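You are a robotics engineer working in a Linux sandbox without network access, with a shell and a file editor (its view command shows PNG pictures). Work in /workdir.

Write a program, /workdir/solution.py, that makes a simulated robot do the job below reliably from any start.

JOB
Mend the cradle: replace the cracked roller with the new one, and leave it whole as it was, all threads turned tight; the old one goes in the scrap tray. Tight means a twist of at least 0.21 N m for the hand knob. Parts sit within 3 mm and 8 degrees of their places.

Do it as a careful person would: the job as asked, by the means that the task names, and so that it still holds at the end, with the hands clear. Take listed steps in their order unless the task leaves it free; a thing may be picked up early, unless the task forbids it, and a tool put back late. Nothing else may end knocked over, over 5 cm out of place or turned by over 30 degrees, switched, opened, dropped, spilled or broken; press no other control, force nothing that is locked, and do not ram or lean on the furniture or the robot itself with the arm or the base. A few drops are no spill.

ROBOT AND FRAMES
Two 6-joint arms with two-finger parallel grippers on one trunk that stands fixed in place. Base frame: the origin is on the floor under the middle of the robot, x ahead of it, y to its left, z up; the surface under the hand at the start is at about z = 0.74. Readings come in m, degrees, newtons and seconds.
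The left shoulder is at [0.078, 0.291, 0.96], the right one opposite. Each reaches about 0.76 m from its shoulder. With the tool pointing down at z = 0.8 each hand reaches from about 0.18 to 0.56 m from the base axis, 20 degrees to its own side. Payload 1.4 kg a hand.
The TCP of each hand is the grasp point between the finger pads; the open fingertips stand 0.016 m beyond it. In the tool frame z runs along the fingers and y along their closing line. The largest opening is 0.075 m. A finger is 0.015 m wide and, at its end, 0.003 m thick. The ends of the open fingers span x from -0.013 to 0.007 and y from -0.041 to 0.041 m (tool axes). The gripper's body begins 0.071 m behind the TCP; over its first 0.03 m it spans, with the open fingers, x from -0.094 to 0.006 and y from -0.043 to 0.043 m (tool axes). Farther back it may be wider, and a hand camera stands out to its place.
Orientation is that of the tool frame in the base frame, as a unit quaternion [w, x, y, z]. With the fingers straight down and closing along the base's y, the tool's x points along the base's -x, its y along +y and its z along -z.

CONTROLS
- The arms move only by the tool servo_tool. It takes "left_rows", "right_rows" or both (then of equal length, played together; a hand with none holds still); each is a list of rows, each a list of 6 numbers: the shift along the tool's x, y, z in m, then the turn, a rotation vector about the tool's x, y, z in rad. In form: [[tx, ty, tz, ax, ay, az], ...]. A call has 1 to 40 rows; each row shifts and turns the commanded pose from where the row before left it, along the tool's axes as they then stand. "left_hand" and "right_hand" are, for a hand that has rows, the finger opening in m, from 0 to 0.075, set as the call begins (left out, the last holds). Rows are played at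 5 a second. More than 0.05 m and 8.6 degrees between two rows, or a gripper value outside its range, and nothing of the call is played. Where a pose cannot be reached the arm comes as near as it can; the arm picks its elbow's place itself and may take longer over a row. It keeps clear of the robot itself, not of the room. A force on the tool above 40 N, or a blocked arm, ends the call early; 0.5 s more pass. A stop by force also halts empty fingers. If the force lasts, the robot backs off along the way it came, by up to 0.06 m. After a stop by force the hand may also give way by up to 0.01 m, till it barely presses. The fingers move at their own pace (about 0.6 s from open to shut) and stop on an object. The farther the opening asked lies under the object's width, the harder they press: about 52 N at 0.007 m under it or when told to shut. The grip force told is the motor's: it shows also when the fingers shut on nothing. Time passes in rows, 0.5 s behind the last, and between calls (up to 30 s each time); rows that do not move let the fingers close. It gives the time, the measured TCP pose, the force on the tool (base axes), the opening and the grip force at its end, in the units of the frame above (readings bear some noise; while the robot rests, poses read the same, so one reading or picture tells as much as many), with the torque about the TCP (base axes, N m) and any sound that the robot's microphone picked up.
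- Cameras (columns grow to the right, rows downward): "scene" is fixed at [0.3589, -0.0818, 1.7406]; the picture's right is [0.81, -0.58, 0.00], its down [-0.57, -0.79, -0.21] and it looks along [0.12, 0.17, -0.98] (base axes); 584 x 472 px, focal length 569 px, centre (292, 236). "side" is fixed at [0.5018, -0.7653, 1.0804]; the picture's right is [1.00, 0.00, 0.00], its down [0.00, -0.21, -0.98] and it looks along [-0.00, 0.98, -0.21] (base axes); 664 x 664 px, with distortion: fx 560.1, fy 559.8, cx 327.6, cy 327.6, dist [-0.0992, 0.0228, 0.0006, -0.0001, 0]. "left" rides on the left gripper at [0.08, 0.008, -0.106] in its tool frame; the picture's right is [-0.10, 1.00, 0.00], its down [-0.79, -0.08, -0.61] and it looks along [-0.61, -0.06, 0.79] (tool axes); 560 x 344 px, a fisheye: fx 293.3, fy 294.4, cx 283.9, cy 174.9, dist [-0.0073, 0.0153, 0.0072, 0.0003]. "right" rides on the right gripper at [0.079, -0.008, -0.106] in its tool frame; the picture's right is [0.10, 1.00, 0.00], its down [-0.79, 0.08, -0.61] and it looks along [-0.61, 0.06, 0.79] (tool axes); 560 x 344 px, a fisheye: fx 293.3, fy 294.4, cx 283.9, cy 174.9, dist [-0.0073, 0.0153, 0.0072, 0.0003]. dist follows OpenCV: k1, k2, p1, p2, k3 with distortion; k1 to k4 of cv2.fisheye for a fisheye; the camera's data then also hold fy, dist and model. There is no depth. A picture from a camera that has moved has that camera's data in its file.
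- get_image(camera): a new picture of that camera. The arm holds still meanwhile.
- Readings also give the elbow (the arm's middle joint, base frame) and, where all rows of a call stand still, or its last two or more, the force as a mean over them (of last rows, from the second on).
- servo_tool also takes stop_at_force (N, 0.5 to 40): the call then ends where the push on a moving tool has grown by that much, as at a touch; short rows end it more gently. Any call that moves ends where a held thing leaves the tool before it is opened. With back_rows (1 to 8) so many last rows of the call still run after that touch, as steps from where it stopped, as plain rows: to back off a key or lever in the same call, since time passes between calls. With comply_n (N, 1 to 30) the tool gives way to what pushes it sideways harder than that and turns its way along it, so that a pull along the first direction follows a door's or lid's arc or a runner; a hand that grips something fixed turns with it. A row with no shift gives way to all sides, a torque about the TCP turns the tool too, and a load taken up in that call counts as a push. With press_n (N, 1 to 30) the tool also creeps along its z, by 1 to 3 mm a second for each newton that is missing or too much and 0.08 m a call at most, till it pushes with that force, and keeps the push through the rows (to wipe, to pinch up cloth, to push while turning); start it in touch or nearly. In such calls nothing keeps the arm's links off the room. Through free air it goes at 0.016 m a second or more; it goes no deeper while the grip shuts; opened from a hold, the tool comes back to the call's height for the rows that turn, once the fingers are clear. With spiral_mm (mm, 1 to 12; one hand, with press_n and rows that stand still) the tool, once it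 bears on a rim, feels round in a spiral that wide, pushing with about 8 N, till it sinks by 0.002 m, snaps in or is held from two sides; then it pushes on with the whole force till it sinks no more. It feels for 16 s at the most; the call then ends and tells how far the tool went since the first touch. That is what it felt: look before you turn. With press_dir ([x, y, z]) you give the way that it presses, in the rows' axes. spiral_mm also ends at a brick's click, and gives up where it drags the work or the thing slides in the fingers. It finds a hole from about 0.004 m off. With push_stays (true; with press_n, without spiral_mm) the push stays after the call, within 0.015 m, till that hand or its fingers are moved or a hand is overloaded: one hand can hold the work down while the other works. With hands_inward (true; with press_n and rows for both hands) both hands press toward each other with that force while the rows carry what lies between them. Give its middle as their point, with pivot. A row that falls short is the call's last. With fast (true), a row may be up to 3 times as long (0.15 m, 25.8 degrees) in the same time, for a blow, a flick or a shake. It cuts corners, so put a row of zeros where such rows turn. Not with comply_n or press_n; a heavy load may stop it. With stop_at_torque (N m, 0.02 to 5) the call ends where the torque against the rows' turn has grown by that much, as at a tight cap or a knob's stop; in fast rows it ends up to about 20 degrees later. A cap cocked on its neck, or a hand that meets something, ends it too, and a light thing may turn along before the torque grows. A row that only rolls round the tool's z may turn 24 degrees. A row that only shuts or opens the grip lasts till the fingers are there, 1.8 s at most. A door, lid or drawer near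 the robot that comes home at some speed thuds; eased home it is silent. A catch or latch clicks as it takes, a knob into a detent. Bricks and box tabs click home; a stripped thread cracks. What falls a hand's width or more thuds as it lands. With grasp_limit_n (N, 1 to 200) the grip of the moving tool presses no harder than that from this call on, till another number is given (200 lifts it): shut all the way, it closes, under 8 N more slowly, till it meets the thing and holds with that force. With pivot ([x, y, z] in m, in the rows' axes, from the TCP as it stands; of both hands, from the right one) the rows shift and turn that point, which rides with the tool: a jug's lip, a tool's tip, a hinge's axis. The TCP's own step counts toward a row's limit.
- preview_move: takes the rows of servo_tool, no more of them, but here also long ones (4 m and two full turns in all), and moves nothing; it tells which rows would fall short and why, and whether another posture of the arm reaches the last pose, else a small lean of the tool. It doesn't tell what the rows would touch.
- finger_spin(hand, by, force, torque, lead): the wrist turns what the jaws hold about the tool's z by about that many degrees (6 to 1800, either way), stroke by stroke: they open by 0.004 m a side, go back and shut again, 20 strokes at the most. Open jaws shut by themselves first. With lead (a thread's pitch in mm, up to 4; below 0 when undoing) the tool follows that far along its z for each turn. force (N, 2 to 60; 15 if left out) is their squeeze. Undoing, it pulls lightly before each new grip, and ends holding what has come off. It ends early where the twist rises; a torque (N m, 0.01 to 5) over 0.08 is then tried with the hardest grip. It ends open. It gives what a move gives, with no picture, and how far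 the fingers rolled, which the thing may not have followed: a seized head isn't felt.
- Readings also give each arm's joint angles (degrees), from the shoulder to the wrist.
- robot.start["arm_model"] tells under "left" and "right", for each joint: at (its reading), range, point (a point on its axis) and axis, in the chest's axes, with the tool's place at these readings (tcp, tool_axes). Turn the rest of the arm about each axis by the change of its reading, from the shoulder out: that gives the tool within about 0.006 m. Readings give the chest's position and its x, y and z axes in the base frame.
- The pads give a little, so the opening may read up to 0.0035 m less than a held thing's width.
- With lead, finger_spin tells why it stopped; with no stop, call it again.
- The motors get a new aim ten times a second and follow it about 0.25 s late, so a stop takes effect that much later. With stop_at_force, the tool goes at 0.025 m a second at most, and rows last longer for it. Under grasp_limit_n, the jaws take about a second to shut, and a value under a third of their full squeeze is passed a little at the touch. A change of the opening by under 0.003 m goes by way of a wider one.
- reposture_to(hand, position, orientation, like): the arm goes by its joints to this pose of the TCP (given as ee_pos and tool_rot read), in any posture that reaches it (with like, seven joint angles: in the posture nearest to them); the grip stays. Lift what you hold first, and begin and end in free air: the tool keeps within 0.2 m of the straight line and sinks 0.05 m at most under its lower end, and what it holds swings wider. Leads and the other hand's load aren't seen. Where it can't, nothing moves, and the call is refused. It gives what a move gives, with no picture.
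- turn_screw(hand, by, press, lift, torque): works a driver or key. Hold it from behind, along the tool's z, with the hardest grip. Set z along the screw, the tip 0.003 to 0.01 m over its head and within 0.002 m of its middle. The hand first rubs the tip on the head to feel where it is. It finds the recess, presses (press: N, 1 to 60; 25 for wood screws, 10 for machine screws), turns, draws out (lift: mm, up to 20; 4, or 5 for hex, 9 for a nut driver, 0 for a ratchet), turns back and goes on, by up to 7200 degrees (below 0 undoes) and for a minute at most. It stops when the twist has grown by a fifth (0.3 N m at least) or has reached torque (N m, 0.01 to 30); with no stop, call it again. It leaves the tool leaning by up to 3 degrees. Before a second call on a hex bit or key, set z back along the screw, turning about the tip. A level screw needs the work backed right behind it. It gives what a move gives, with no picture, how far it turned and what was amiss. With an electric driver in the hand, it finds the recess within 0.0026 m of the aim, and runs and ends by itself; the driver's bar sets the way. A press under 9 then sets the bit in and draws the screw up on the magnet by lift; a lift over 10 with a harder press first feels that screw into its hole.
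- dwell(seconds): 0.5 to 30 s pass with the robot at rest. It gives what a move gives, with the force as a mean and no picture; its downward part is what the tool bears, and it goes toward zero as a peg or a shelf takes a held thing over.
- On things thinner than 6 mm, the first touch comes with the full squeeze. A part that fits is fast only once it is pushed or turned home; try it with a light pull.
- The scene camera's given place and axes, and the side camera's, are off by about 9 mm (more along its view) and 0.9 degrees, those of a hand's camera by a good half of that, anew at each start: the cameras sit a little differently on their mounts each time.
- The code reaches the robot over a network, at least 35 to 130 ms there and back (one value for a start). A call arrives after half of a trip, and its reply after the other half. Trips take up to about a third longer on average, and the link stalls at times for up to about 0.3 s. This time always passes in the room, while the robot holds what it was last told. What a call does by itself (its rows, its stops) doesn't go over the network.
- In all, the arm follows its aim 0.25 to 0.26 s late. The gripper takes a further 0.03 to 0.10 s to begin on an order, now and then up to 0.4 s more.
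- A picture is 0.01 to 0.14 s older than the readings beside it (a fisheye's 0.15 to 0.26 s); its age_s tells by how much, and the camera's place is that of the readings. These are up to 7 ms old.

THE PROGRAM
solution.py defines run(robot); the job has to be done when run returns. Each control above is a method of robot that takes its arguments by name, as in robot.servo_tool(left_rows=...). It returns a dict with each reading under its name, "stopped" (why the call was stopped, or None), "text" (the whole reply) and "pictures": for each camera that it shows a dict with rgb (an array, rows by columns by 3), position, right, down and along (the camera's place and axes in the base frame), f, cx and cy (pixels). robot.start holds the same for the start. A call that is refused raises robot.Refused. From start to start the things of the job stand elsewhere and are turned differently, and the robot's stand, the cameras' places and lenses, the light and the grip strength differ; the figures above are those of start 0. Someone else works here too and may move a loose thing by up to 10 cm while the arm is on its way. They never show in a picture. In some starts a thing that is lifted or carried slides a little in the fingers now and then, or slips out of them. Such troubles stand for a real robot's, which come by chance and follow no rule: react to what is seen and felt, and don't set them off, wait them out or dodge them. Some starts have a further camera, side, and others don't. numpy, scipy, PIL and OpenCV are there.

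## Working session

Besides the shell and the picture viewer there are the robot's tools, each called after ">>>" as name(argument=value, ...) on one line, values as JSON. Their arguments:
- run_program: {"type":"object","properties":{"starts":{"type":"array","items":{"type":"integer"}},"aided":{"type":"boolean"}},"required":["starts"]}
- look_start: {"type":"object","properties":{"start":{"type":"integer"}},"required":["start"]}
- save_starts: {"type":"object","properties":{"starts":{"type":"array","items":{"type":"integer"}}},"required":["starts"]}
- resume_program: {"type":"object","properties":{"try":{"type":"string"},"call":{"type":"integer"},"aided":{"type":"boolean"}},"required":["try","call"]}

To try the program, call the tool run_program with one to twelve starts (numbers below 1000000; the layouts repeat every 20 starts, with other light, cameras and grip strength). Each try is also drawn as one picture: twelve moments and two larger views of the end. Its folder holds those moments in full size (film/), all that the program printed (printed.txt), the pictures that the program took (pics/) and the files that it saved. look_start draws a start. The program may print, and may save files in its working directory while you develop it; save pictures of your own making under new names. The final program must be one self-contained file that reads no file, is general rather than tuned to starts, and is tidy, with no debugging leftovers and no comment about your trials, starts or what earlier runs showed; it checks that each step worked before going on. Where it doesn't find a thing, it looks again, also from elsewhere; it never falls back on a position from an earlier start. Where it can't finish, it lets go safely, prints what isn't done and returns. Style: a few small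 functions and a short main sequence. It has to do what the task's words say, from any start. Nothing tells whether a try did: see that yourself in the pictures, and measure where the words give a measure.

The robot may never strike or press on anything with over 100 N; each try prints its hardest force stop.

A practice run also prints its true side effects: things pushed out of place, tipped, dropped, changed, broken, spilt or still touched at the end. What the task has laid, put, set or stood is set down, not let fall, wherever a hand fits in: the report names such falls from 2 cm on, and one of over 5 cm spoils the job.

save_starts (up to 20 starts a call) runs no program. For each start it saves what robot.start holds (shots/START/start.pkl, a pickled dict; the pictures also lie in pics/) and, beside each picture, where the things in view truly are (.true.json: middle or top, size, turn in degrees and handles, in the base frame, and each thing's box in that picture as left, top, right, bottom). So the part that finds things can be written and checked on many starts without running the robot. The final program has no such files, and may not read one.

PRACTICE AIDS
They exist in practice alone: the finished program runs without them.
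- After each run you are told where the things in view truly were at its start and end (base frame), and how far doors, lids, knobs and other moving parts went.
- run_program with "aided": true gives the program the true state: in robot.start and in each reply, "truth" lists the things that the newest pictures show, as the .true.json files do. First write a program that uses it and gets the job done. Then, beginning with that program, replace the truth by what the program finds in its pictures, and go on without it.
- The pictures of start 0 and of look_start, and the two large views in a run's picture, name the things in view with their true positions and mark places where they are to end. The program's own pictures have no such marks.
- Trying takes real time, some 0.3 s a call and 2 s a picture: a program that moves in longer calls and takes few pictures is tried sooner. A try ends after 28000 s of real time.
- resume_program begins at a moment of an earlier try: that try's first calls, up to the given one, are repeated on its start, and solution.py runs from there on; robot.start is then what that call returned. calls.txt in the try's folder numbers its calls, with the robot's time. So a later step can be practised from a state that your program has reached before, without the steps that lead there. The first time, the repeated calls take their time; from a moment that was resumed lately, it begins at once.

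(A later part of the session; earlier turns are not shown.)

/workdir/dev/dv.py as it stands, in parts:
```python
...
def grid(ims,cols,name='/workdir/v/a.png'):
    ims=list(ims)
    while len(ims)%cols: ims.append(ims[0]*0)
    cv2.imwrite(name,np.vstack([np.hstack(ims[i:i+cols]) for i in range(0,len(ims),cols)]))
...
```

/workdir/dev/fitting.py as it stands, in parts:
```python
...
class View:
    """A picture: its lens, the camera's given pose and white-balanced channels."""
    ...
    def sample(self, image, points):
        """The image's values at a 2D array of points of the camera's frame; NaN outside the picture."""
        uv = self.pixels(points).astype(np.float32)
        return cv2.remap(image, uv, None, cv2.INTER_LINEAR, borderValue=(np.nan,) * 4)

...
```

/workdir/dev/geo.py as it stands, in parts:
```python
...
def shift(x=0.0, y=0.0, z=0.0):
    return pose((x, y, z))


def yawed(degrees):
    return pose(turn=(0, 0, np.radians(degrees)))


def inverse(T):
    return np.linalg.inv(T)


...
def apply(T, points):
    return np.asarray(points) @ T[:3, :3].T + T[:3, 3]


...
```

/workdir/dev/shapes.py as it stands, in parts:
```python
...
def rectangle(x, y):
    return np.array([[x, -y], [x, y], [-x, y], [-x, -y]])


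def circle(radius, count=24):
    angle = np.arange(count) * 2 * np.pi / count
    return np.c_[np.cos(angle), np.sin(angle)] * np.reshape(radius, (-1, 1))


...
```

```bash
cd /workdir; ls; ls dev runs; cat dev/head.py dev/geo.py dev/shapes.py
```

```text
dev
pics
runs
shots
solution.py
start0
v
dev:
bundle.py
dv.py
err.pkl
ex1.py
ex2.py
ex3.py
ex4.py
ex5.py
exlib.py
fing.py
fitting.py
fr.py
geo.py
head.py
kin.py
mont.py
reach.py
reach2.py
shapes.py
t1.py
t2.py
t3.py
v0.py
v1.py

runs:
002_start6
003_start6
004_start6
005_start6
006_start0
006_start15
006_start2
from dataclasses import dataclass, replace

import cv2
import numpy as np
from scipy import ndimage
from scipy.spatial.transform import Rotation

UP = np.array([0.0, 0.0, 1.0])

# ------------------------------------------------------------------ poses

def pose(xyz=(0, 0, 0), turn=(0, 0, 0)):
    """4x4 pose from a place and a rotation vector."""
    T = np.eye(4)
    T[:3, :3] = cv2.Rodrigues(np.array(turn, float))[0]
    T[:3, 3] = xyz
    return T


def shift(x=0.0, y=0.0, z=0.0):
    return pose((x, y, z))


def yawed(degrees):
    return pose(turn=(0, 0, np.radians(degrees)))


def inverse(T):
    return np.linalg.inv(T)


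def rotvec(T):
    return Rotation.from_matrix(T[:3, :3]).as_rotvec()


def apply(T, points):
    return np.asarray(points) @ T[:3, :3].T + T[:3, 3]


def heading(vector):
    return np.degrees(np.arctan2(vector[1], vector[0]))


def unit(v):
    return v / np.maximum(np.linalg.norm(v, axis=-1, keepdims=True), 1e-12)


# ------------------------------------------------------------------ shapes
# A shape has a bounding box, tells which points it holds, and gives its outline as seen from an eye:
# points on it, with the outward direction square to the line of sight.

def rectangle(x, y):
    return np.array([[x, -y], [x, y], [-x, y], [-x, -y]])


def circle(radius, count=24):
    angle = np.arange(count) * 2 * np.pi / count
    return np.c_[np.cos(angle), np.sin(angle)] * np.reshape(radius, (-1, 1))


def along_edges(corners, spacing):
    """Evenly spread points on a polyline, and its direction at each."""
    points, tangents = [], []
    for a, b in zip(corners[:-1], corners[1:]):
        count = int(np.ceil(np.linalg.norm(b - a) / spacing))
        points.append(a + np.outer((np.arange(count) + 0.5) / count, b - a))
        tangents.append(np.tile(unit(b - a), (count, 1)))
    return np.vstack(points), np.vstack(tangents)


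def outward(points, tangents, away, eye):
    normal = unit(np.cross(tangents, points - eye))
    return normal * np.sign((normal * away).sum(1, keepdims=True))


class Prism:
    """An upright prism. Its rim runs anticlockwise, that of a hole in it clockwise."""

    def __init__(self, rims, low, high, spacing=0.003, top_only=False):
        flat = np.vstack(rims)
        self.box = np.array([[*flat.min(0), low], [*flat.max(0), high]])
        self.mask = np.zeros(np.ptp(flat, axis=0).__mul__(2000).astype(int)[::-1] + 2, np.uint8)
        cv2.fillPoly(self.mask, [np.round((rim - flat.min(0)) * 2000).astype(np.int32) for rim in rims], 1)
        edges = [along_edges(np.pad(np.vstack([rim, rim[:1]]), ((0, 0), (0, 1))), spacing) for rim in rims]
        self.points, self.tangents = (np.vstack(x) for x in zip(*edges))
        self.top_only = top_only

    def holds(self, points):
        i = np.round((points[..., :2] - self.box[0, :2]) * 2000).astype(int)
        return self.mask[i[..., 1].clip(0, self.mask.shape[0] - 1), i[..., 0].clip(0, self.mask.shape[1] - 1)] > 0

    def outline(self, eye):
        side = np.cross(self.tangents, UP)
        facing = ((eye - self.points) * side).sum(1) > 0
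        found = []
        for z, cap in ((self.box[1, 2], 1), (self.box[0, 2], -1)):
            on_rim = facing != (cap * (eye[2] - z) > 0)
            if self.top_only:
                on_rim = np.full(len(side), cap > 0)
            points = self.points[on_rim] + z * UP
            away = side[on_rim] + (0 if self.top_only else cap * UP)
            found.append((points, outward(points, self.tangents[on_rim], away, eye)))
        return tuple(np.vstack(x) for x in zip(*found))


class Spool:
    """A roller's waisted body, about the y axis."""
    half, end, waist = 0.059, 0.024, 0.015
    box = np.array([[-end, -half, -end], [end, half, end]])

    def radius(self, y):
        return self.end - (self.end - self.waist) * np.cos(np.pi / 2 * y / self.half)

    def slope(self, y):
        return (self.radius(y + 1e-5) - self.radius(y - 1e-5)) / 2e-5

    def holds(self, points):
        return np.hypot(points[..., 0], points[..., 2]) < self.radius(points[..., 1])

    def outline(self, eye):
        y = np.tile(np.linspace(-0.96, 0.96, 30) * self.half, 2)
        graze = (self.radius(y) + self.slope(y) * (eye[1] - y)) / np.hypot(eye[0], eye[2])
        angle = np.arctan2(eye[2], eye[0]) + np.repeat([1, -1], 30) * np.arccos(graze.clip(-1, 1))
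        flank = np.c_[self.radius(y) * np.cos(angle), y, self.radius(y) * np.sin(angle)]
        found = [(flank[abs(graze) < 1], unit(np.c_[np.cos(angle), -self.slope(y), np.sin(angle)])[abs(graze) < 1])]
        spokes = np.insert(circle(1, 40), 1, 0, axis=1)
        for cap in (-1, 1):
            rim = spokes * self.end + [0, cap * self.half, 0]
            side = spokes - [0, self.slope(cap * self.half), 0]
            on_rim = (((eye - rim) * side).sum(1) > 0) != (cap * eye[1] > self.half)
            normals = outward(rim, np.cross(spokes, [0, 1, 0]), side + [0, 2 * cap, 0], eye)
            found.append((rim[on_rim], normals[on_rim]))
        return tuple(np.vstack(x) for x in zip(*found))


class Finger:
    """The finger on the tool's +y (side 1) or -y side (-1); its pad lies in the plane y = 0."""
    EDGE = np.array([[-38.2, 0, -30], [-22.7, 0, -5], [-6.2, 0, 16], [5.5, 0, 16], [5.5, 2.75, 16],
                     [8.2, 5.96, -14.3], [9.3, 15.3, -40]]) / 1000

    def __init__(self, side):
        self.side = side
        self.box = np.sort([[-0.09, -0.002 * side, -0.07], [0.011, 0.034 * side, 0.018]], axis=0)

    def holds(self, points):
        x, y, z = np.moveaxis(points, -1, 0)
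        return (x > 0.72 * z - 0.022) & (y * self.side < np.interp(z, [-0.06, -0.014, 0.016], [0.028, 0.008, 0.005]))

    def outline(self, eye):
        points, tangents = along_edges(self.EDGE * [1, self.side, 1], 0.0025)
        return points, unit(np.cross(tangents, points - eye)) * self.side


def hides(shape, points, eye):
    """Which of the points the shape hides from the eye."""
    ray = eye - points
    ray = np.where(abs(ray) < 1e-9, 1e-9, ray)
    walls = (shape.box[:, None] - points) / ray
    enter, leave = walls.min(0).max(1).clip(0, None), walls.max(0).min(1).clip(None, 1)
    hidden = enter < leave
    steps = enter[hidden, None] + np.outer((leave - enter)[hidden], np.linspace(0.02, 0.98, 24))
    hidden[hidden] = shape.holds(points[hidden, None] + steps[..., None] * ray[hidden, None]).any(1)
    return hidden
```

```bash
cd /workdir; cat dev/fitting.py; cat dev/dv.py; cat dev/t1.py
```

```text
# ------------------------------------------------------------------ pictures and outline fitting

@dataclass
class Part:
    """A shape at its place in a model. paint names the channel in which it stands out (None: it only hides
    others); play is how far it may lie from that place (m, m, m, degrees, degrees, degrees)."""
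    shape: object
    at: np.ndarray
    paint: str = None
    play: tuple = (0, 0, 0, 0, 0, 0)


def placed(T, parts, **changes):
    return [replace(part, at=T @ part.at, **changes) for part in parts]


class View:
    """A picture: its lens, the camera's given pose and white-balanced channels."""

    def __init__(self, picture):
        self.pose = shift(*picture["position"])
        self.pose[:3, :3] = Rotation.from_matrix(np.c_[picture["right"], picture["down"], picture["along"]]).as_matrix()
        self.focal = np.array([picture["f"], picture.get("fy", picture["f"])])
        self.centre = np.array([picture["cx"], picture["cy"]])
        self.fisheye = np.r_[picture["dist"][::-1], 1] if picture.get("model") == "fisheye" else None
        self.rgb = cv2.GaussianBlur(picture["rgb"].astype(np.float32), (0, 0), 0.8)
        value = self.rgb.max(2)
        pale = (value >= np.percentile(value, 55)) & (np.ptp(self.rgb, axis=2) < 0.25 * value)
        self.rgb /= np.median(self.rgb[pale], axis=0) if pale.sum() > 1000 else np.percentile(value, 80)
        r, g, b = np.moveaxis(self.rgb, -1, 0)
        self.channels = {"dark": -self.rgb.max(2), "light": self.rgb.min(2), "any": self.rgb.mean(2),
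                         "green": 2 * g - r - b, "brown": 2 * r - g - b}

    def pixels(self, points):
        """Pixel of each point of the camera's frame."""
        off = np.linalg.norm(points[..., :2], axis=-1, keepdims=True) + 1e-12
        angle = np.arctan2(off, points[..., 2:]).clip(0, 1.45)
        spread = np.tan(angle) if self.fisheye is None else angle * np.polyval(self.fisheye, angle ** 2)
        return points[..., :2] / off * spread * self.focal + self.centre

    def sample(self, image, points):
        """The image's values at a 2D array of points of the camera's frame; NaN outside the picture."""
        uv = self.pixels(points).astype(np.float32)
        return cv2.remap(image, uv, None, cv2.INTER_LINEAR, borderValue=(np.nan,) * 4)

    def edges(self, paint, points, normals, reach):
        """How many pixels outward of each outline point an edge lies, and how much it counts (0 to 1)."""
        steps = np.arange(-reach - 1.5, reach + 1.6, 0.5)
        pixel = np.linalg.norm(points, axis=1) / self.focal[0]
        profile = self.sample(self.channels[paint], points[:, None] + normals[:, None] * np.outer(pixel, steps)[..., None])
        drop = np.nan_to_num(profile[:, :-2] - profile[:, 2:])
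        drop = 3 * abs(drop) if paint == "any" else drop
        best = np.argmax((drop * np.exp(-0.5 * (steps[1:-1] / reach) ** 2))[:, 1:-1], axis=1) + 1
        a, b, c = (drop[np.arange(len(points)), best + i] for i in (-1, 0, 1))
        fine = np.clip(0.5 * (a - c) / np.minimum(a - 2 * b + c, -1e-6), -1, 1)
        return steps[best + 1] + 0.5 * fine, np.clip((b - 0.015) / 0.06, 0, 1)


def visible_outline(view, part, others):
    """The outline points of a part (camera frame) that are in the picture and hidden by nothing."""
    points, normals = part.shape.outline(inverse(part.at)[:3, 3])
    points, normals = apply(part.at, points), normals @ part.at[:3, :3].T
    uv = view.pixels(points)
    seen = (uv > 4).all(1) & (uv < np.array(view.rgb.shape[1::-1]) - 5).all(1)
    points, normals = points[seen], normals[seen]
    seen = np.ones(len(points), bool)
    for other in others:
        back = inverse(other.at)
        for side in (1, -1):
            if other.shape is not part.shape or side > 0 or other.at is not part.at:
                probe = points + side * 0.0012 * normals - 0.003 * unit(points)
                seen &= ~hides(other.shape, apply(back, probe), back[:3, 3])
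    return points[seen], normals[seen]


def coarse_turn(view, parts, hiding, span):
    """The turn of the camera, up to span pixels, that best lays the parts' outlines on their colours."""
    grid = np.mgrid[-span:span + 1:3, -span:span + 1:3].reshape(2, -1).T
    score = -0.002 * np.linalg.norm(grid, axis=1)
    for part in parts:
        if part.paint not in (None, "any"):
            points, normals = visible_outline(view, part, parts + hiding)
            across = normals * np.linalg.norm(points, axis=1, keepdims=True) * 3 / view.focal[0]
            if len(points):
                inner, outer = (cv2.remap(view.channels[part.paint], (view.pixels(points + s * across) + grid[:, None])
                                          .astype(np.float32), None, cv2.INTER_LINEAR, borderValue=np.nan) for s in (-1, 1))
                score += np.nan_to_num(inner - outer).clip(-0.25, 0.25).sum(1)
    du, dv = grid[np.argmax(score)] / view.focal
    return pose(turn=(-dv, du, 0))


def twist_rows(T, points, normals):
    """How the outline moves outward for a small shift and turn along the axes of T."""
    return np.c_[normals @ T[:3, :3], np.cross(points - T[:3, 3], normals) @ T[:3, :3]]


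def as_radians(play):
    return np.r_[play[:3], np.radians(play[3:])]


@dataclass
class Fit:
    pose: np.ndarray    # of the model, in the camera's frame
    parts: list         # with their places in the model as found
    match: list         # for each part, the share of its visible outline that lies on an edge
    seen: list          # for each part, the number of visible outline points

    def share(self):
        return np.dot(self.match, self.seen) / max(sum(self.seen), 40)


def fit(view, start, parts, doubt, hiding=(), span=0, reaches=(10, 7, 5, 3, 2, 2)):
    """Lay a model's outline on the picture's edges. start is its expected pose in the camera's frame and
    doubt how far off that may be; hiding are parts, in the camera's frame, that cover it."""
    hiding = list(hiding)
    scale = np.concatenate([as_radians(doubt)] + [as_radians(part.play) for part in parts])
    x = np.zeros(len(scale))
    if span:
        moved = inverse(start) @ coarse_turn(view, placed(start, parts), hiding, span) @ start
        x[:6] = np.r_[moved[:3, 3], rotvec(moved)] / np.where(scale[:6] > 0, scale[:6], np.inf)

    def posed():
        twists = (x * scale).reshape(-1, 2, 3)
        return start @ pose(*twists[0]), [replace(p, at=p.at @ pose(*t)) for p, t in zip(parts, twists[1:])]

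    for reach in reaches:
        T, now = posed()
        in_camera = placed(T, now)
        rows, gaps, weights, match, seen = [np.zeros((0, len(x)))], [[]], [[]], [0.0] * len(parts), [0] * len(parts)
        for i, part in enumerate(in_camera):
            points, normals = visible_outline(view, part, in_camera + hiding) if part.paint else ((), ())
            if len(points):
                gap, weight = view.edges(part.paint, points, normals, reach)
                row = np.zeros((len(points), len(x)))
                row[:, :6] = twist_rows(T, points, normals)
                row[:, 6 * i + 6:6 * i + 12] = twist_rows(part.at, points, normals)
                rows.append(row * scale * view.focal[0] / np.linalg.norm(points, axis=1, keepdims=True))
                gaps.append(gap)
                weights.append(weight)
                match[i], seen[i] = np.mean((abs(gap) < 1.3) & (weight > 0.15)), len(points)
        rows, gaps, weights = np.vstack(rows), np.concatenate(gaps), np.concatenate(weights)
        step = np.zeros(len(x))
        for width in (reach, reach / 2, reach / 3, reach / 4):
            w = weights / (1 + ((gaps - rows @ step) / width) ** 2) ** 2 / (0.5 * reach) ** 2
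            step = np.linalg.solve(rows.T * w @ rows + np.eye(len(x)), rows.T * w @ gaps - x)
        x += step
    return Fit(*posed(), match, seen)

for _f in('head','geo','shapes','fitting'): exec(open(f'/workdir/dev/{_f}.py').read())
import pickle,glob,time
np.set_printoptions(precision=2,suppress=True,linewidth=200)
def qp(r,s):
    q=r[s+'_tool_rot']; T=shift(*r[s+'_ee_pos']); T[:3,:3]=Rotation.from_quat(q[1:]+q[:1]).as_matrix(); return T
def draw(view,rgb,parts,hiding=(),sc=2,im=None,col=(0,0,255)):
    if im is None: im=cv2.resize(rgb[...,::-1],None,fx=sc,fy=sc,interpolation=cv2.INTER_CUBIC)
    for p in parts:
        if not p.paint: continue
        P,_=visible_outline(view,p,list(parts)+list(hiding))
        for u in view.pixels(P): cv2.circle(im,tuple(((u+.5)*sc*16-8).astype(int)),11,col,-1,cv2.LINE_AA,4)
    return im
def grid(ims,cols,name='/workdir/v/a.png'):
    ims=list(ims)
    while len(ims)%cols: ims.append(ims[0]*0)
    cv2.imwrite(name,np.vstack([np.hstack(ims[i:i+cols]) for i in range(0,len(ims),cols)]))
def shots(logf):
    L=pickle.load(open(logf,'rb')); last=L[0][1]
    for t,r in L:
        if 'left_ee_pos' in r: last=r
        for c,p in r.get('pictures',{}).items(): yield c,p,last,r.get('truth')
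exec(open('/workdir/dev/dv.py').read())
FING=[Finger(1),Finger(-1)]
def fingers(w,paint=None): return [Part(f,shift(y=f.side*w/2),paint) for f in FING]
PALM=Prism([rectangle(0.06,0.045)-[0.05,0]],-0.09,-0.056)
SP=Spool()
ang=np.arange(36)*np.pi/18
KNOB=Prism([circle(0.0146+0.0014*np.cos(6*ang),36)],0,0.016)
WIN=Prism([rectangle(.086,.0615)[::-1]],0.052,0.058,top_only=True); WIN.holds=lambda p:np.zeros(p.shape[:-1],bool)
FR=Prism([rectangle(.114,.08),rectangle(.086,.0615)[::-1]],0.052,0.058)
TAB=Prism([rectangle(.018,.004)],0.058,0.082)
def model():
    pl=(.0003,.001,0,0,0,.2)
    return [Part(SP,shift(x,0,.042),c,pl) for x,c in((-.056,'green'),(0,'brown'),(.056,'green'))]+[Part(WIN,np.eye(4),'light'),Part(FR,np.eye(4))]+[Part(TAB,shift(y=y)) for y in(-.074,.074)]+[Part(KNOB,shift(x,0,.058),'dark',(0,0,0,0,0,10)) for x in(-.102,.102)]
if __name__=='__main__':
  ims=[];ALL=[]
  for lf in sorted(glob.glob('../runs/006*/log.pkl')):
    mount={}
    for c,p,r,tr in shots(lf):
        if c not in('left','right'): continue
        v=View(p); R=qp(r,c); w=r[c+'_gripper_width']
        f=fit(v,inverse(v.pose)@R,fingers(w,'dark'),(.005,.005,.005,.35,.35,.35),span=18)
        tool=f.pose
        cr=[t for t in tr if t['name']=='roller cradle'][0]; W=shift(*cr['centre'][:2],.74)@yawed(cr['yaw'])
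        hid=placed(tool,fingers(w)+[Part(PALM,np.eye(4))])
        t0=time.time(); g=fit(v,tool@inverse(R)@W,model(),(.02,.02,.02,5,5,5),hid,span=45); t0=time.time()-t0
        true=W@inverse(g.pose)@tool
        m=inverse(tool)
        print(lf[8:19],c[0],'mount',m[:3,3]*1000,'%.2f'%f.share(),'| %.2f'%g.share(),'dp',(true[:3,3]-R[:3,3])*1000,'dR',np.degrees(rotvec(true@inverse(R))),'tool',np.degrees(rotvec(inverse(R)@true)),np.round(r[c+'_joint angles']).astype(int)[[0,1,3,4,5,6]])
        ims.append(draw(v,p['rgb'],placed(g.pose,g.parts),hid,sc=1.5)[:400,100:740]); ALL.append((v,g,hid,lf,c,r,true))
  print(t0); grid(ims[2:20:2],3)
  pickle.dump([(lf,c,r[c+'_joint angles'],qp(r,c),true,g.share()) for v,g,hid,lf,c,r,true in ALL],open('err.pkl','wb'))
```

```bash
cd /workdir; cat dev/kin.py; cat dev/exlib.py; cat dev/ex5.py; cat dev/t3.py
```

```text
import numpy as np, pickle
from scipy.spatial.transform import Rotation as Rot
J=[0,1,3,4,5,6]
def rv(v): return Rot.from_rotvec(v).as_matrix()
class Kin:
    def __init__(s,start,side):
        m=start['arm_model'][side]
        s.at=np.radians(np.array(m['at'])[J]); s.rng=np.radians(np.array(m['range'])[J])
        c=np.array(start['chest position']); 
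        s.pt=np.array(m['point'])[J]+c; s.ax=np.array(m['axis'])[J]; s.ax/=np.linalg.norm(s.ax,axis=1)[:,None]
        s.p=np.array(m['tcp'])+c; s.R=Rot.from_matrix(np.array(m['tool_axes']).T).as_matrix()
    def fk(s,q,jac=False):
        R=np.eye(3); t=np.zeros(3); A=[];P=[]
        for i in range(6):
            A.append(R@s.ax[i]); P.append(R@s.pt[i]+t)
            r=rv(s.ax[i]*(q[i]-s.at[i])); t=t+R@(s.pt[i]-r@s.pt[i]); R=R@r
        p=R@s.p+t; Rt=R@s.R
        if jac:
            A=np.array(A);P=np.array(P)
            return p,Rt,np.vstack([np.cross(A,p-P).T,A.T]),P
        return p,Rt
    def ik(s,p,R,q=None,margin=0.03):
        q=s.at.copy() if q is None else q.copy()
        for _ in range(60):
            p0,R0,Jm,_=s.fk(q,True)
            e=np.r_[p-p0,0.3*Rot.from_matrix(R@R0.T).as_rotvec()]
            if np.linalg.norm(e)<1e-4: break
            Jm[3:]*=0.3
            d=np.linalg.solve(Jm.T@Jm+1e-4*np.eye(6),Jm.T@e)
            d*=min(1,0.4/np.abs(d).max())
            q=np.clip(q+d,s.rng[:,0]+margin,s.rng[:,1]-margin)
        return q,np.linalg.norm(e)
DOWN=np.diag([-1.,1,-1])
import numpy as np, pickle, time
from scipy.spatial.transform import Rotation as Rot
np.set_printoptions(precision=4,suppress=True,linewidth=200)
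def rv(v): return Rot.from_rotvec(v).as_matrix()
def rz(d): return rv([0,0,np.radians(d)])
def qm(q): return Rot.from_quat([q[1],q[2],q[3],q[0]]).as_matrix()
DOWN=np.diag([-1.,1,-1])
LOG=[]
def keep(tag,r):
    LOG.append((tag,r)); return r
def dump(): pickle.dump(LOG,open('log.pkl','wb'))
class Arm:
    def __init__(s,robot,side):
        s.robot=robot; s.side=side; s.take(robot.start); s.cp,s.cR=s.p.copy(),s.R.copy()
    def take(s,r):
        s.r=r
        if s.side+'_ee_pos' in r:
            s.p=np.array(r[s.side+'_ee_pos']); s.R=qm(r[s.side+'_tool_rot'])
        return r
    def show(s,tag=''):
        r=s.r;k=s.side
        print(f"{tag:10s} t={r['time_s']:.1f} p={s.p} dp={(s.p-s.cp)*1000} dR={np.degrees(Rot.from_matrix(s.R@s.cR.T).as_rotvec()).round(1)} F={r[k+'_wrist_force']} T={r[k+'_wrist_torque']} w={r[k+'_gripper_width']} ff={r[k+'_finger_force']} stop={r['stopped']}")
    def move(s,p,R=None,step=0.03,ang=7,still=0,hand=None,**kw):
        R=s.cR if R is None else R
        p=np.array(p,float)
        w=Rot.from_matrix(s.cR.T@R).as_rotvec()
        n=int(max(1,np.ceil(np.linalg.norm(p-s.cp)/step),np.ceil(np.degrees(np.linalg.norm(w))/ang)))
        rows=[list((s.cR@rv(w*i/n)).T@(p-s.cp)/n)+list(w/n) for i in range(n)]+[[0]*6]*still
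        if hand is not None: kw[s.side+'_hand']=hand
        for i in range(0,len(rows),40):
            s.take(keep('move',s.robot.servo_tool(**{s.side+'_rows':[[float(x) for x in r] for r in rows[i:i+40]]},**kw)))
        s.cp,s.cR=p,R
        return s.r
    def goto(s,p,R,n=3,**kw):
        p=np.array(p,float)
        s.move(p+(s.cp-s.p),R,**kw); s.show('goto')
        for _ in range(n):
            s.move(s.cp+(p-s.p),R@s.R.T@s.cR,still=1); print('   err',(s.p-p)*1000,np.degrees(Rot.from_matrix(s.R@R.T).as_rotvec()).round(1))
    def pic(s,cam=None,tag='pic'):
        return keep(tag,s.robot.get_image(camera=cam or s.side))
def things(r,name): return [t for t in r['truth'] if t['name']==name]
def run(robot):
    keep('start',robot.start)
    rng=np.random.default_rng(1)
    D=[]
    arms={s:Arm(robot,s) for s in('left','right')}
    K={s:Kin(robot.start,s) for s in arms}
    c=things(robot.start,'roller cradle')[0]; yaw=c['yaw']; c=np.array(c['centre'])
    def park(s):
        g=1 if s=='left' else -1
        a=arms[s]; a.move([a.cp[0],a.cp[1],1.02],DOWN); a.move([0.28,g*0.3,1.02],DOWN); a.move([0.18,g*0.49,1.02],rz(g*58)@DOWN)
    park('left'); park('right'); arms['left'].pic('scene')
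    for s,a in arms.items():
        g=1 if s=='left' else -1; k=K[s]
        d=c[:2]-[0.06,g*0.3]; r=np.linalg.norm(d); az=np.degrees(np.arctan2(d[1],d[0]))
        if r>0.6: continue
        a.move([0.28,g*0.3,1.02],DOWN)
        for n,(back,h,tilt,dy) in enumerate([(0.03,0.16,20,0),(0.05,0.12,20,40),(0.05,0.12,20,-40),(0.0,0.09,30,0),(0.08,0.10,10,0)]):
            p=c+[-back*d[0]/r,-back*d[1]/r,h]
            while True:
                R=rz(az)@rv([0,-np.radians(tilt),0])@rz(dy)@DOWN
                q,e=k.ik(p,R)
                if e<1e-3 and q[2]>np.radians(28): break
                tilt+=3
            a.move(p,R,still=3); a.pic()
            if n in(0,4):
                for i in range(14):
                    q=q+np.radians(rng.choice([-1,1],6)*rng.uniform(0.3,3,6)*[.6,.6,.6,1,1,1]) if i%2==0 else q
                    q[2]=max(q[2],np.radians(26))
                    pp,RR=k.fk(q)
                    if pp[2]<0.86: q=k.ik(p,R)[0]; pp,RR=k.fk(q)
                    a.move(pp,RR,still=2*(i%2))
                    qq=k.ik(a.p,a.R,q.copy())[0]
                    D.append((s,n,i,q.copy(),qq,a.r[s+'_wrist_force'],a.r[s+'_wrist_torque'],a.r['time_s']))
                a.pic()
        a.move([0.28,g*0.3,1.02],DOWN); park(s)
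    pickle.dump(D,open('fr.pkl','wb'))
    dump()
exec(open('/workdir/dev/dv.py').read())
from kin import Kin,J
D=pickle.load(open('err.pkl','rb'))
st=pickle.load(open('../shots/0/start.pkl','rb'))
for key in sorted({d[0] for d in D}):
    X=[d for d in D if d[0]==key]; k=Kin(st,key[1]); A=[];b=[];A2=[]
    if len(X)<4: continue
    for _,q,R,T,_ in X:
        Jm=k.fk(np.radians(np.array(q)[J]),True)[2]
        e=np.r_[T[:3,3]-R[:3,3],rotvec(T@inverse(R))]; s=np.array([1000]*3+[57.3*2]*3)
        tl=np.zeros((6,6)); tl[:3,:3]=R[:3,:3]; tl[3:,3:]=R[:3,:3]
        A.append(np.c_[Jm,np.eye(6),tl]*s[:,None]); b.append(e*s)
    A=np.vstack(A);b=np.concatenate(b)
    print(key,len(X),'raw std',(b.reshape(-1,6)/[1,1,1,2,2,2]).std(0))
    for nm,sig in(('joints',[.05]*6+[.0005]*3+[0,0,.006]+[0]*6),('tool',[0]*6+[.02]*3+[0,0,.006]+[0]*3+[.1]*3),('both',[.02]*6+[.0005]*3+[0,0,.006]+[0.001]*3+[.05]*3)):
        sig=np.array(sig); B=A*sig; x=np.linalg.solve(B.T@B+np.eye(18),B.T@b)
        print('   ',nm,((b-B@x).reshape(-1,6)/[1,1,1,2,2,2]).std(0),np.degrees((x*sig)[:6]),np.degrees((x*sig)[15:]))
```

```bash
cd /workdir; cat dev/mont.py dev/ex4.py dev/fr.py; python dev/mont.py v/a.png 5 0.68 $(for i in $(seq 0 19); do ls shots/$i/pics/*scene.png; done)
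```

```text
import sys,cv2,numpy as np
# usage: mont.py out cols scale files...
out,cols,sc=sys.argv[1],int(sys.argv[2]),float(sys.argv[3])
ims=[]
for f in sys.argv[4:]:
    crop=None
    if '@' in f: f,c=f.split('@'); crop=list(map(int,c.split(',')))
    im=cv2.imread(f)
    if crop: im=im[crop[1]:crop[3],crop[0]:crop[2]]
    im=cv2.resize(im,None,fx=sc,fy=sc,interpolation=cv2.INTER_CUBIC if sc>1 else cv2.INTER_AREA)
    cv2.putText(im,f.split('/')[-1][:-4],(3,14),0,0.5,(0,0,255),1); ims.append(im)
H=max(i.shape[0] for i in ims);W=max(i.shape[1] for i in ims)
rows=(len(ims)+cols-1)//cols
c=np.zeros((rows*H,cols*W,3),np.uint8)
for n,i in enumerate(ims): c[n//cols*H:n//cols*H+i.shape[0],n%cols*W:n%cols*W+i.shape[1]]=i
cv2.imwrite(out,c)
def kz(r,k): 
    t=min(things(r,'hand knob'),key=lambda t:np.hypot(*(t['centre'][:2]-k[:2]))); return t['centre'],t['yaw'],t['tilt']
def run(robot):
    keep('start',robot.start)
    a=Arm(robot,'right'); k=np.array([0.396,-0.124,0.806])
    a.cp=np.array([0.396,-0.124,0.822]); a.cR=rz(-12)@DOWN
    a.pic()
    y0=-12-60
    a.move(a.cp,rz(y0)@DOWN,ang=23)
    for i in range(14):
        w=Rot.from_rotvec([0,0,-np.radians(22.5)]).as_rotvec()
        rows=[[0]*6]*3+[[0,0,0,0,0,-np.radians(22.5)]]*8+[[0,0,-0.02,0,0,0]]
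        a.take(keep('turn',robot.servo_tool(right_rows=rows,right_hand=0.02,grasp_limit_n=200)))
        a.cR=rz(y0+180)@DOWN; a.cp=a.cp+[0,0,0.02]; a.show('turn'); c=kz(a.r,k); print(c)
        if c[0][2]>0.8215: break
        a.move(a.cp-[0,0,0.02]); 
        rows=[[0]*6]*2+[[0,0,0,0,0,np.radians(22.5)]]*8
        dz=c[0][2]+0.010-a.cp[2]; rows[0]=[0,0,-dz,0,0,0]
        a.take(keep('back',robot.servo_tool(right_rows=rows,right_hand=0.045))); a.cR=rz(y0)@DOWN; a.cp=a.cp+[0,0,dz]; a.show('back')
    a.pic(); a.move(a.cp+[0,0,0.02]); a.show('up'); print(kz(a.r,k)); a.pic()
    a.move(a.cp,rz(18)@DOWN,ang=20); a.pic(); a.pic('side')
    print(a.cp)
    dump()
from kin import *
import sys
L=pickle.load(open(sys.argv[1],'rb'))
k=Kin(L[0][1],'right')
from exlib import qm
E=[]
for t,r in L:
    if 'right_ee_pos' in r:
        q=np.radians(np.array(r['right_joint angles'])[J]); p,R=k.fk(q)
        E.append(np.r_[(p-r['right_ee_pos'])*1000,np.degrees(Rot.from_matrix(R@qm(r['right_tool_rot']).T).as_rotvec())])
print(np.mean(E,0),np.std(E,0))
```

View /workdir/v/a.png

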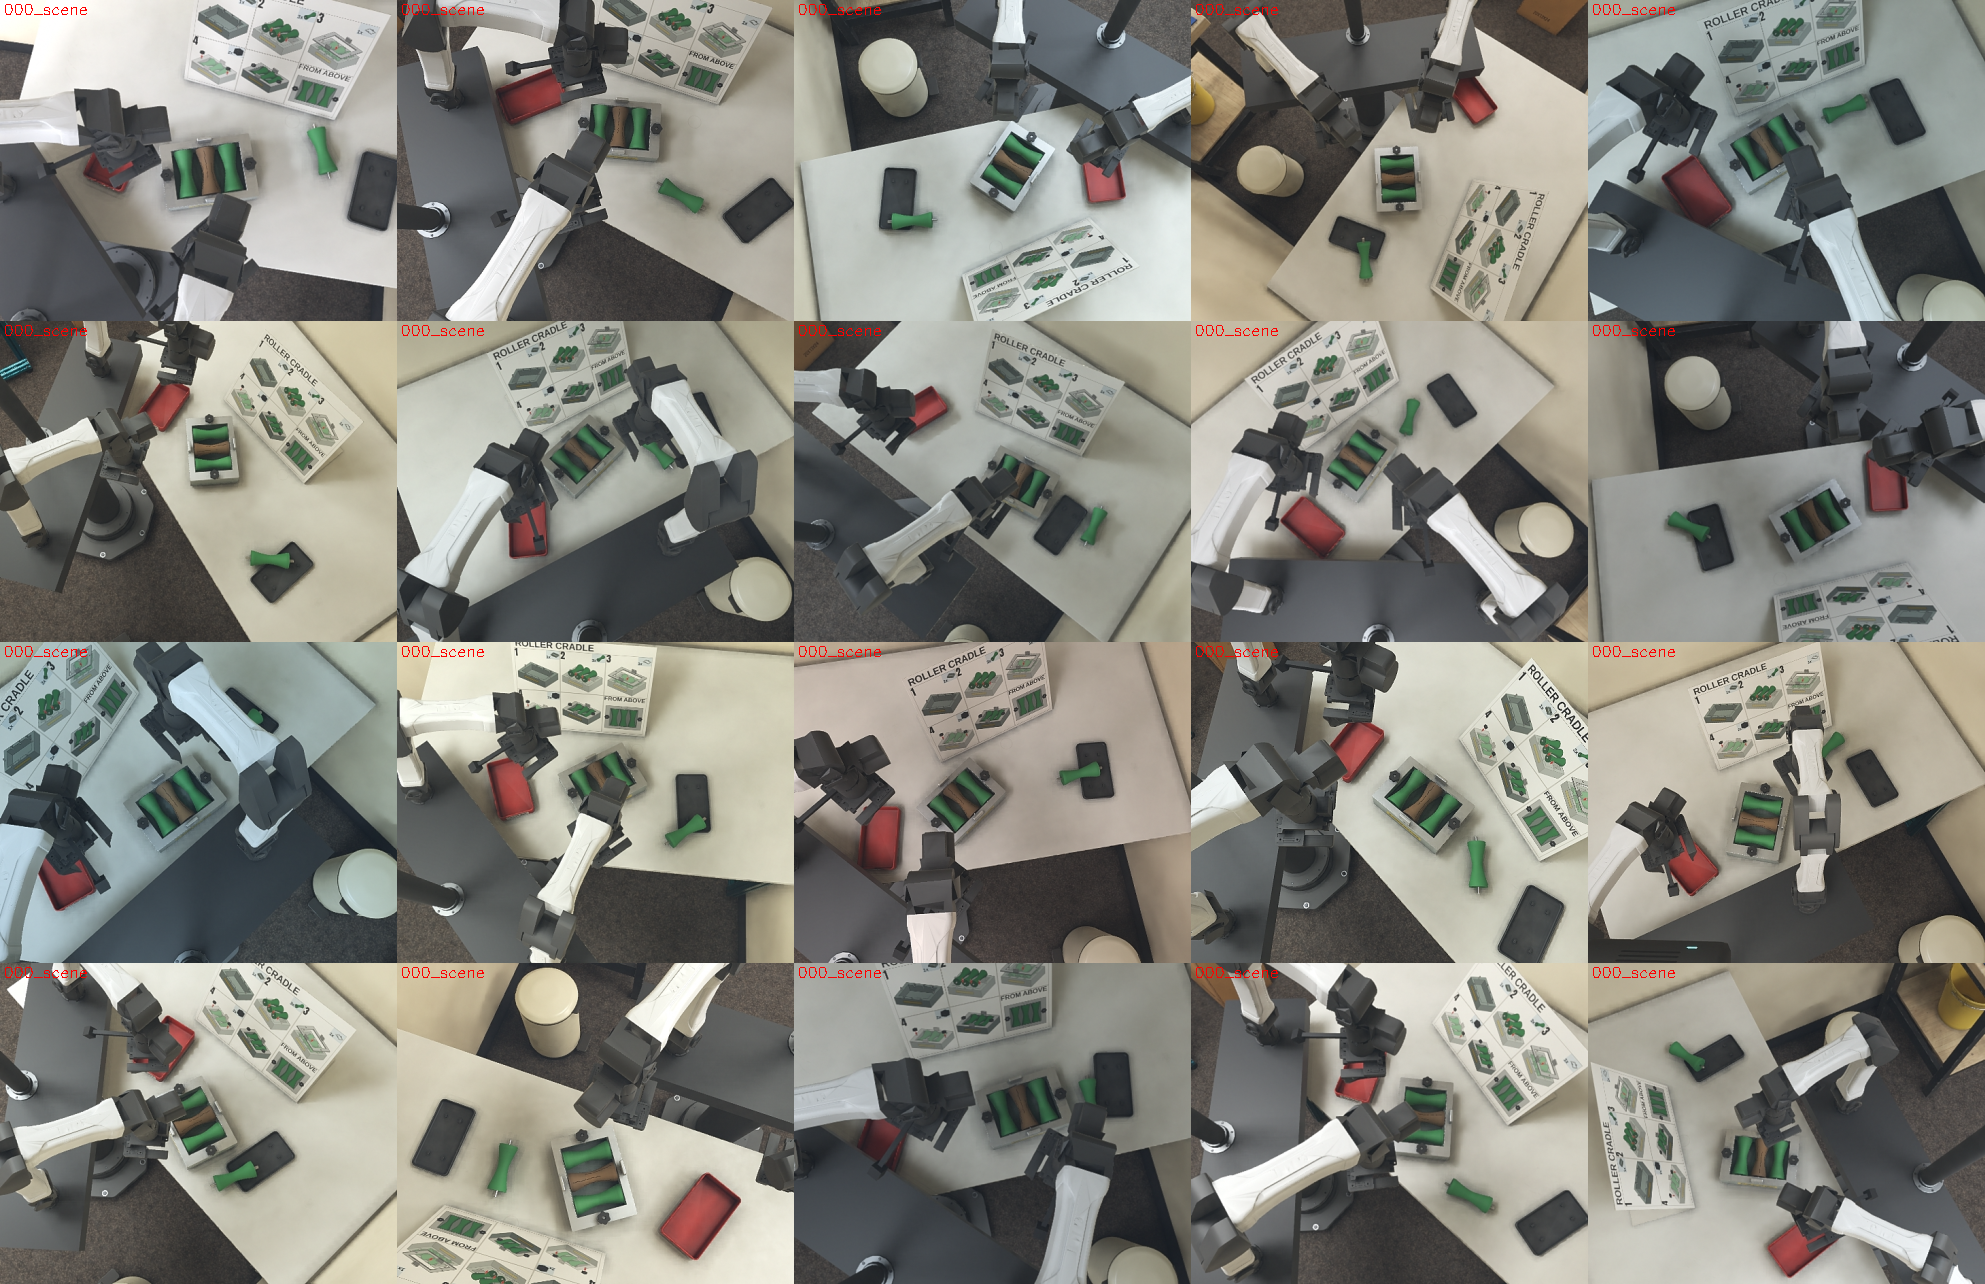

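```bash
cd /workdir; cat > dev/plan.py <<'E'
exec(open('/workdir/dev/dv.py').read())
import json
def truth(i):
    T={}
    for f in glob.glob(f'/workdir/shots/{i}/pics/*.true.json'):
        d=json.load(open(f)); d=d['things'] if isinstance(d,dict) and 'things' in d else d
        for t in d:
            k=(t['name'],tuple(np.round(t.get('centre',t.get('top')),3)))
            T[k]=t
    return list(T.values())
def px(p): return np.array([ (0.65-p[1])*300, (0.95-p[0])*300])
if __name__=='__main__':
  ims=[]
  for i in range(20):
    st=pickle.load(open(f'/workdir/shots/{i}/start.pkl','rb')); v=View(st['pictures']['scene'])
    X,Y=np.meshgrid(0.95-np.arange(300)/300,0.65-np.arange(460)/300,indexing='ij')
    P=np.dstack([X,Y,X*0+.74]); im=np.nan_to_num(v.sample(st['pictures']['scene']['rgb'].astype(np.float32),apply(inverse(v.pose),P)))[...,::-1].astype(np.uint8).copy()
    for t in truth(i):
        if 'centre' not in t: continue
        c=apply(shift(*t['centre'])@yawed(t['yaw']),np.c_[rectangle(t['size'][0]/2,t['size'][1]/2),np.zeros(4)])
        cv2.polylines(im,[np.array([px(p) for p in c]).astype(np.int32)],True,(255,0,0),1)
    for y in(-.3,.3):
        for r in(.485,.62): cv2.circle(im,tuple(px([.06,y]).astype(int)),int(r*300),(0,255,255),1)
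    cv2.putText(im,str(i),(3,14),0,0.5,(0,0,255),1); ims.append(im)
  grid(ims,4)
  for t in truth(0): print({k:v for k,v in t.items() if k!='box'})
E
python dev/plan.py
```

```text
{'name': 'roller cradle', 'centre': [0.475, 0.062, 0.775], 'size': [0.224, 0.16, 0.071], 'yaw': -28.0, 'tilt': 0, 'foot_top_z': [0.74, 0.811]}
{'name': 'roller', 'centre': [0.426, 0.088, 0.782], 'size': [0.048, 0.148, 0.048], 'yaw': -28.0, 'tilt': 0, 'foot_top_z': [0.758, 0.806]}
{'name': 'roller', 'centre': [0.745, -0.065, 0.764], 'size': [0.048, 0.148, 0.048], 'yaw': -24.0, 'tilt': 0, 'foot_top_z': [0.74, 0.788]}
{'name': 'roller', 'centre': [0.524, 0.035, 0.782], 'size': [0.048, 0.148, 0.048], 'yaw': -28.0, 'tilt': 0, 'foot_top_z': [0.758, 0.806]}
{'name': 'keeper frame', 'centre': [0.475, 0.062, 0.807], 'size': [0.228, 0.16, 0.03], 'yaw': -28.0, 'tilt': 0, 'foot_top_z': [0.792, 0.822]}
{'name': 'hand knob', 'centre': [0.385, 0.11, 0.806], 'size': [0.032, 0.032, 0.016], 'yaw': -28.0, 'tilt': 0, 'foot_top_z': [0.798, 0.814]}
{'name': 'hand knob', 'centre': [0.565, 0.013, 0.806], 'size': [0.032, 0.032, 0.016], 'yaw': -28.0, 'tilt': 0, 'foot_top_z': [0.798, 0.814]}
{'name': 'cracked roller', 'centre': [0.475, 0.062, 0.782], 'size': [0.048, 0.148, 0.048], 'yaw': -28.0, 'tilt': 0, 'foot_top_z': [0.758, 0.806]}
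{'name': 'turn scrap', 'top': [0.322, 0.246, 0.744], 'size': [0.104, 0.184], 'yaw': -60.0}
{'name': 'scrap tray', 'centre': [0.322, 0.246, 0.757], 'size': [0.11, 0.19, 0.035], 'yaw': -60.0, 'tilt': 0, 'foot_top_z': [0.74, 0.775]}
```

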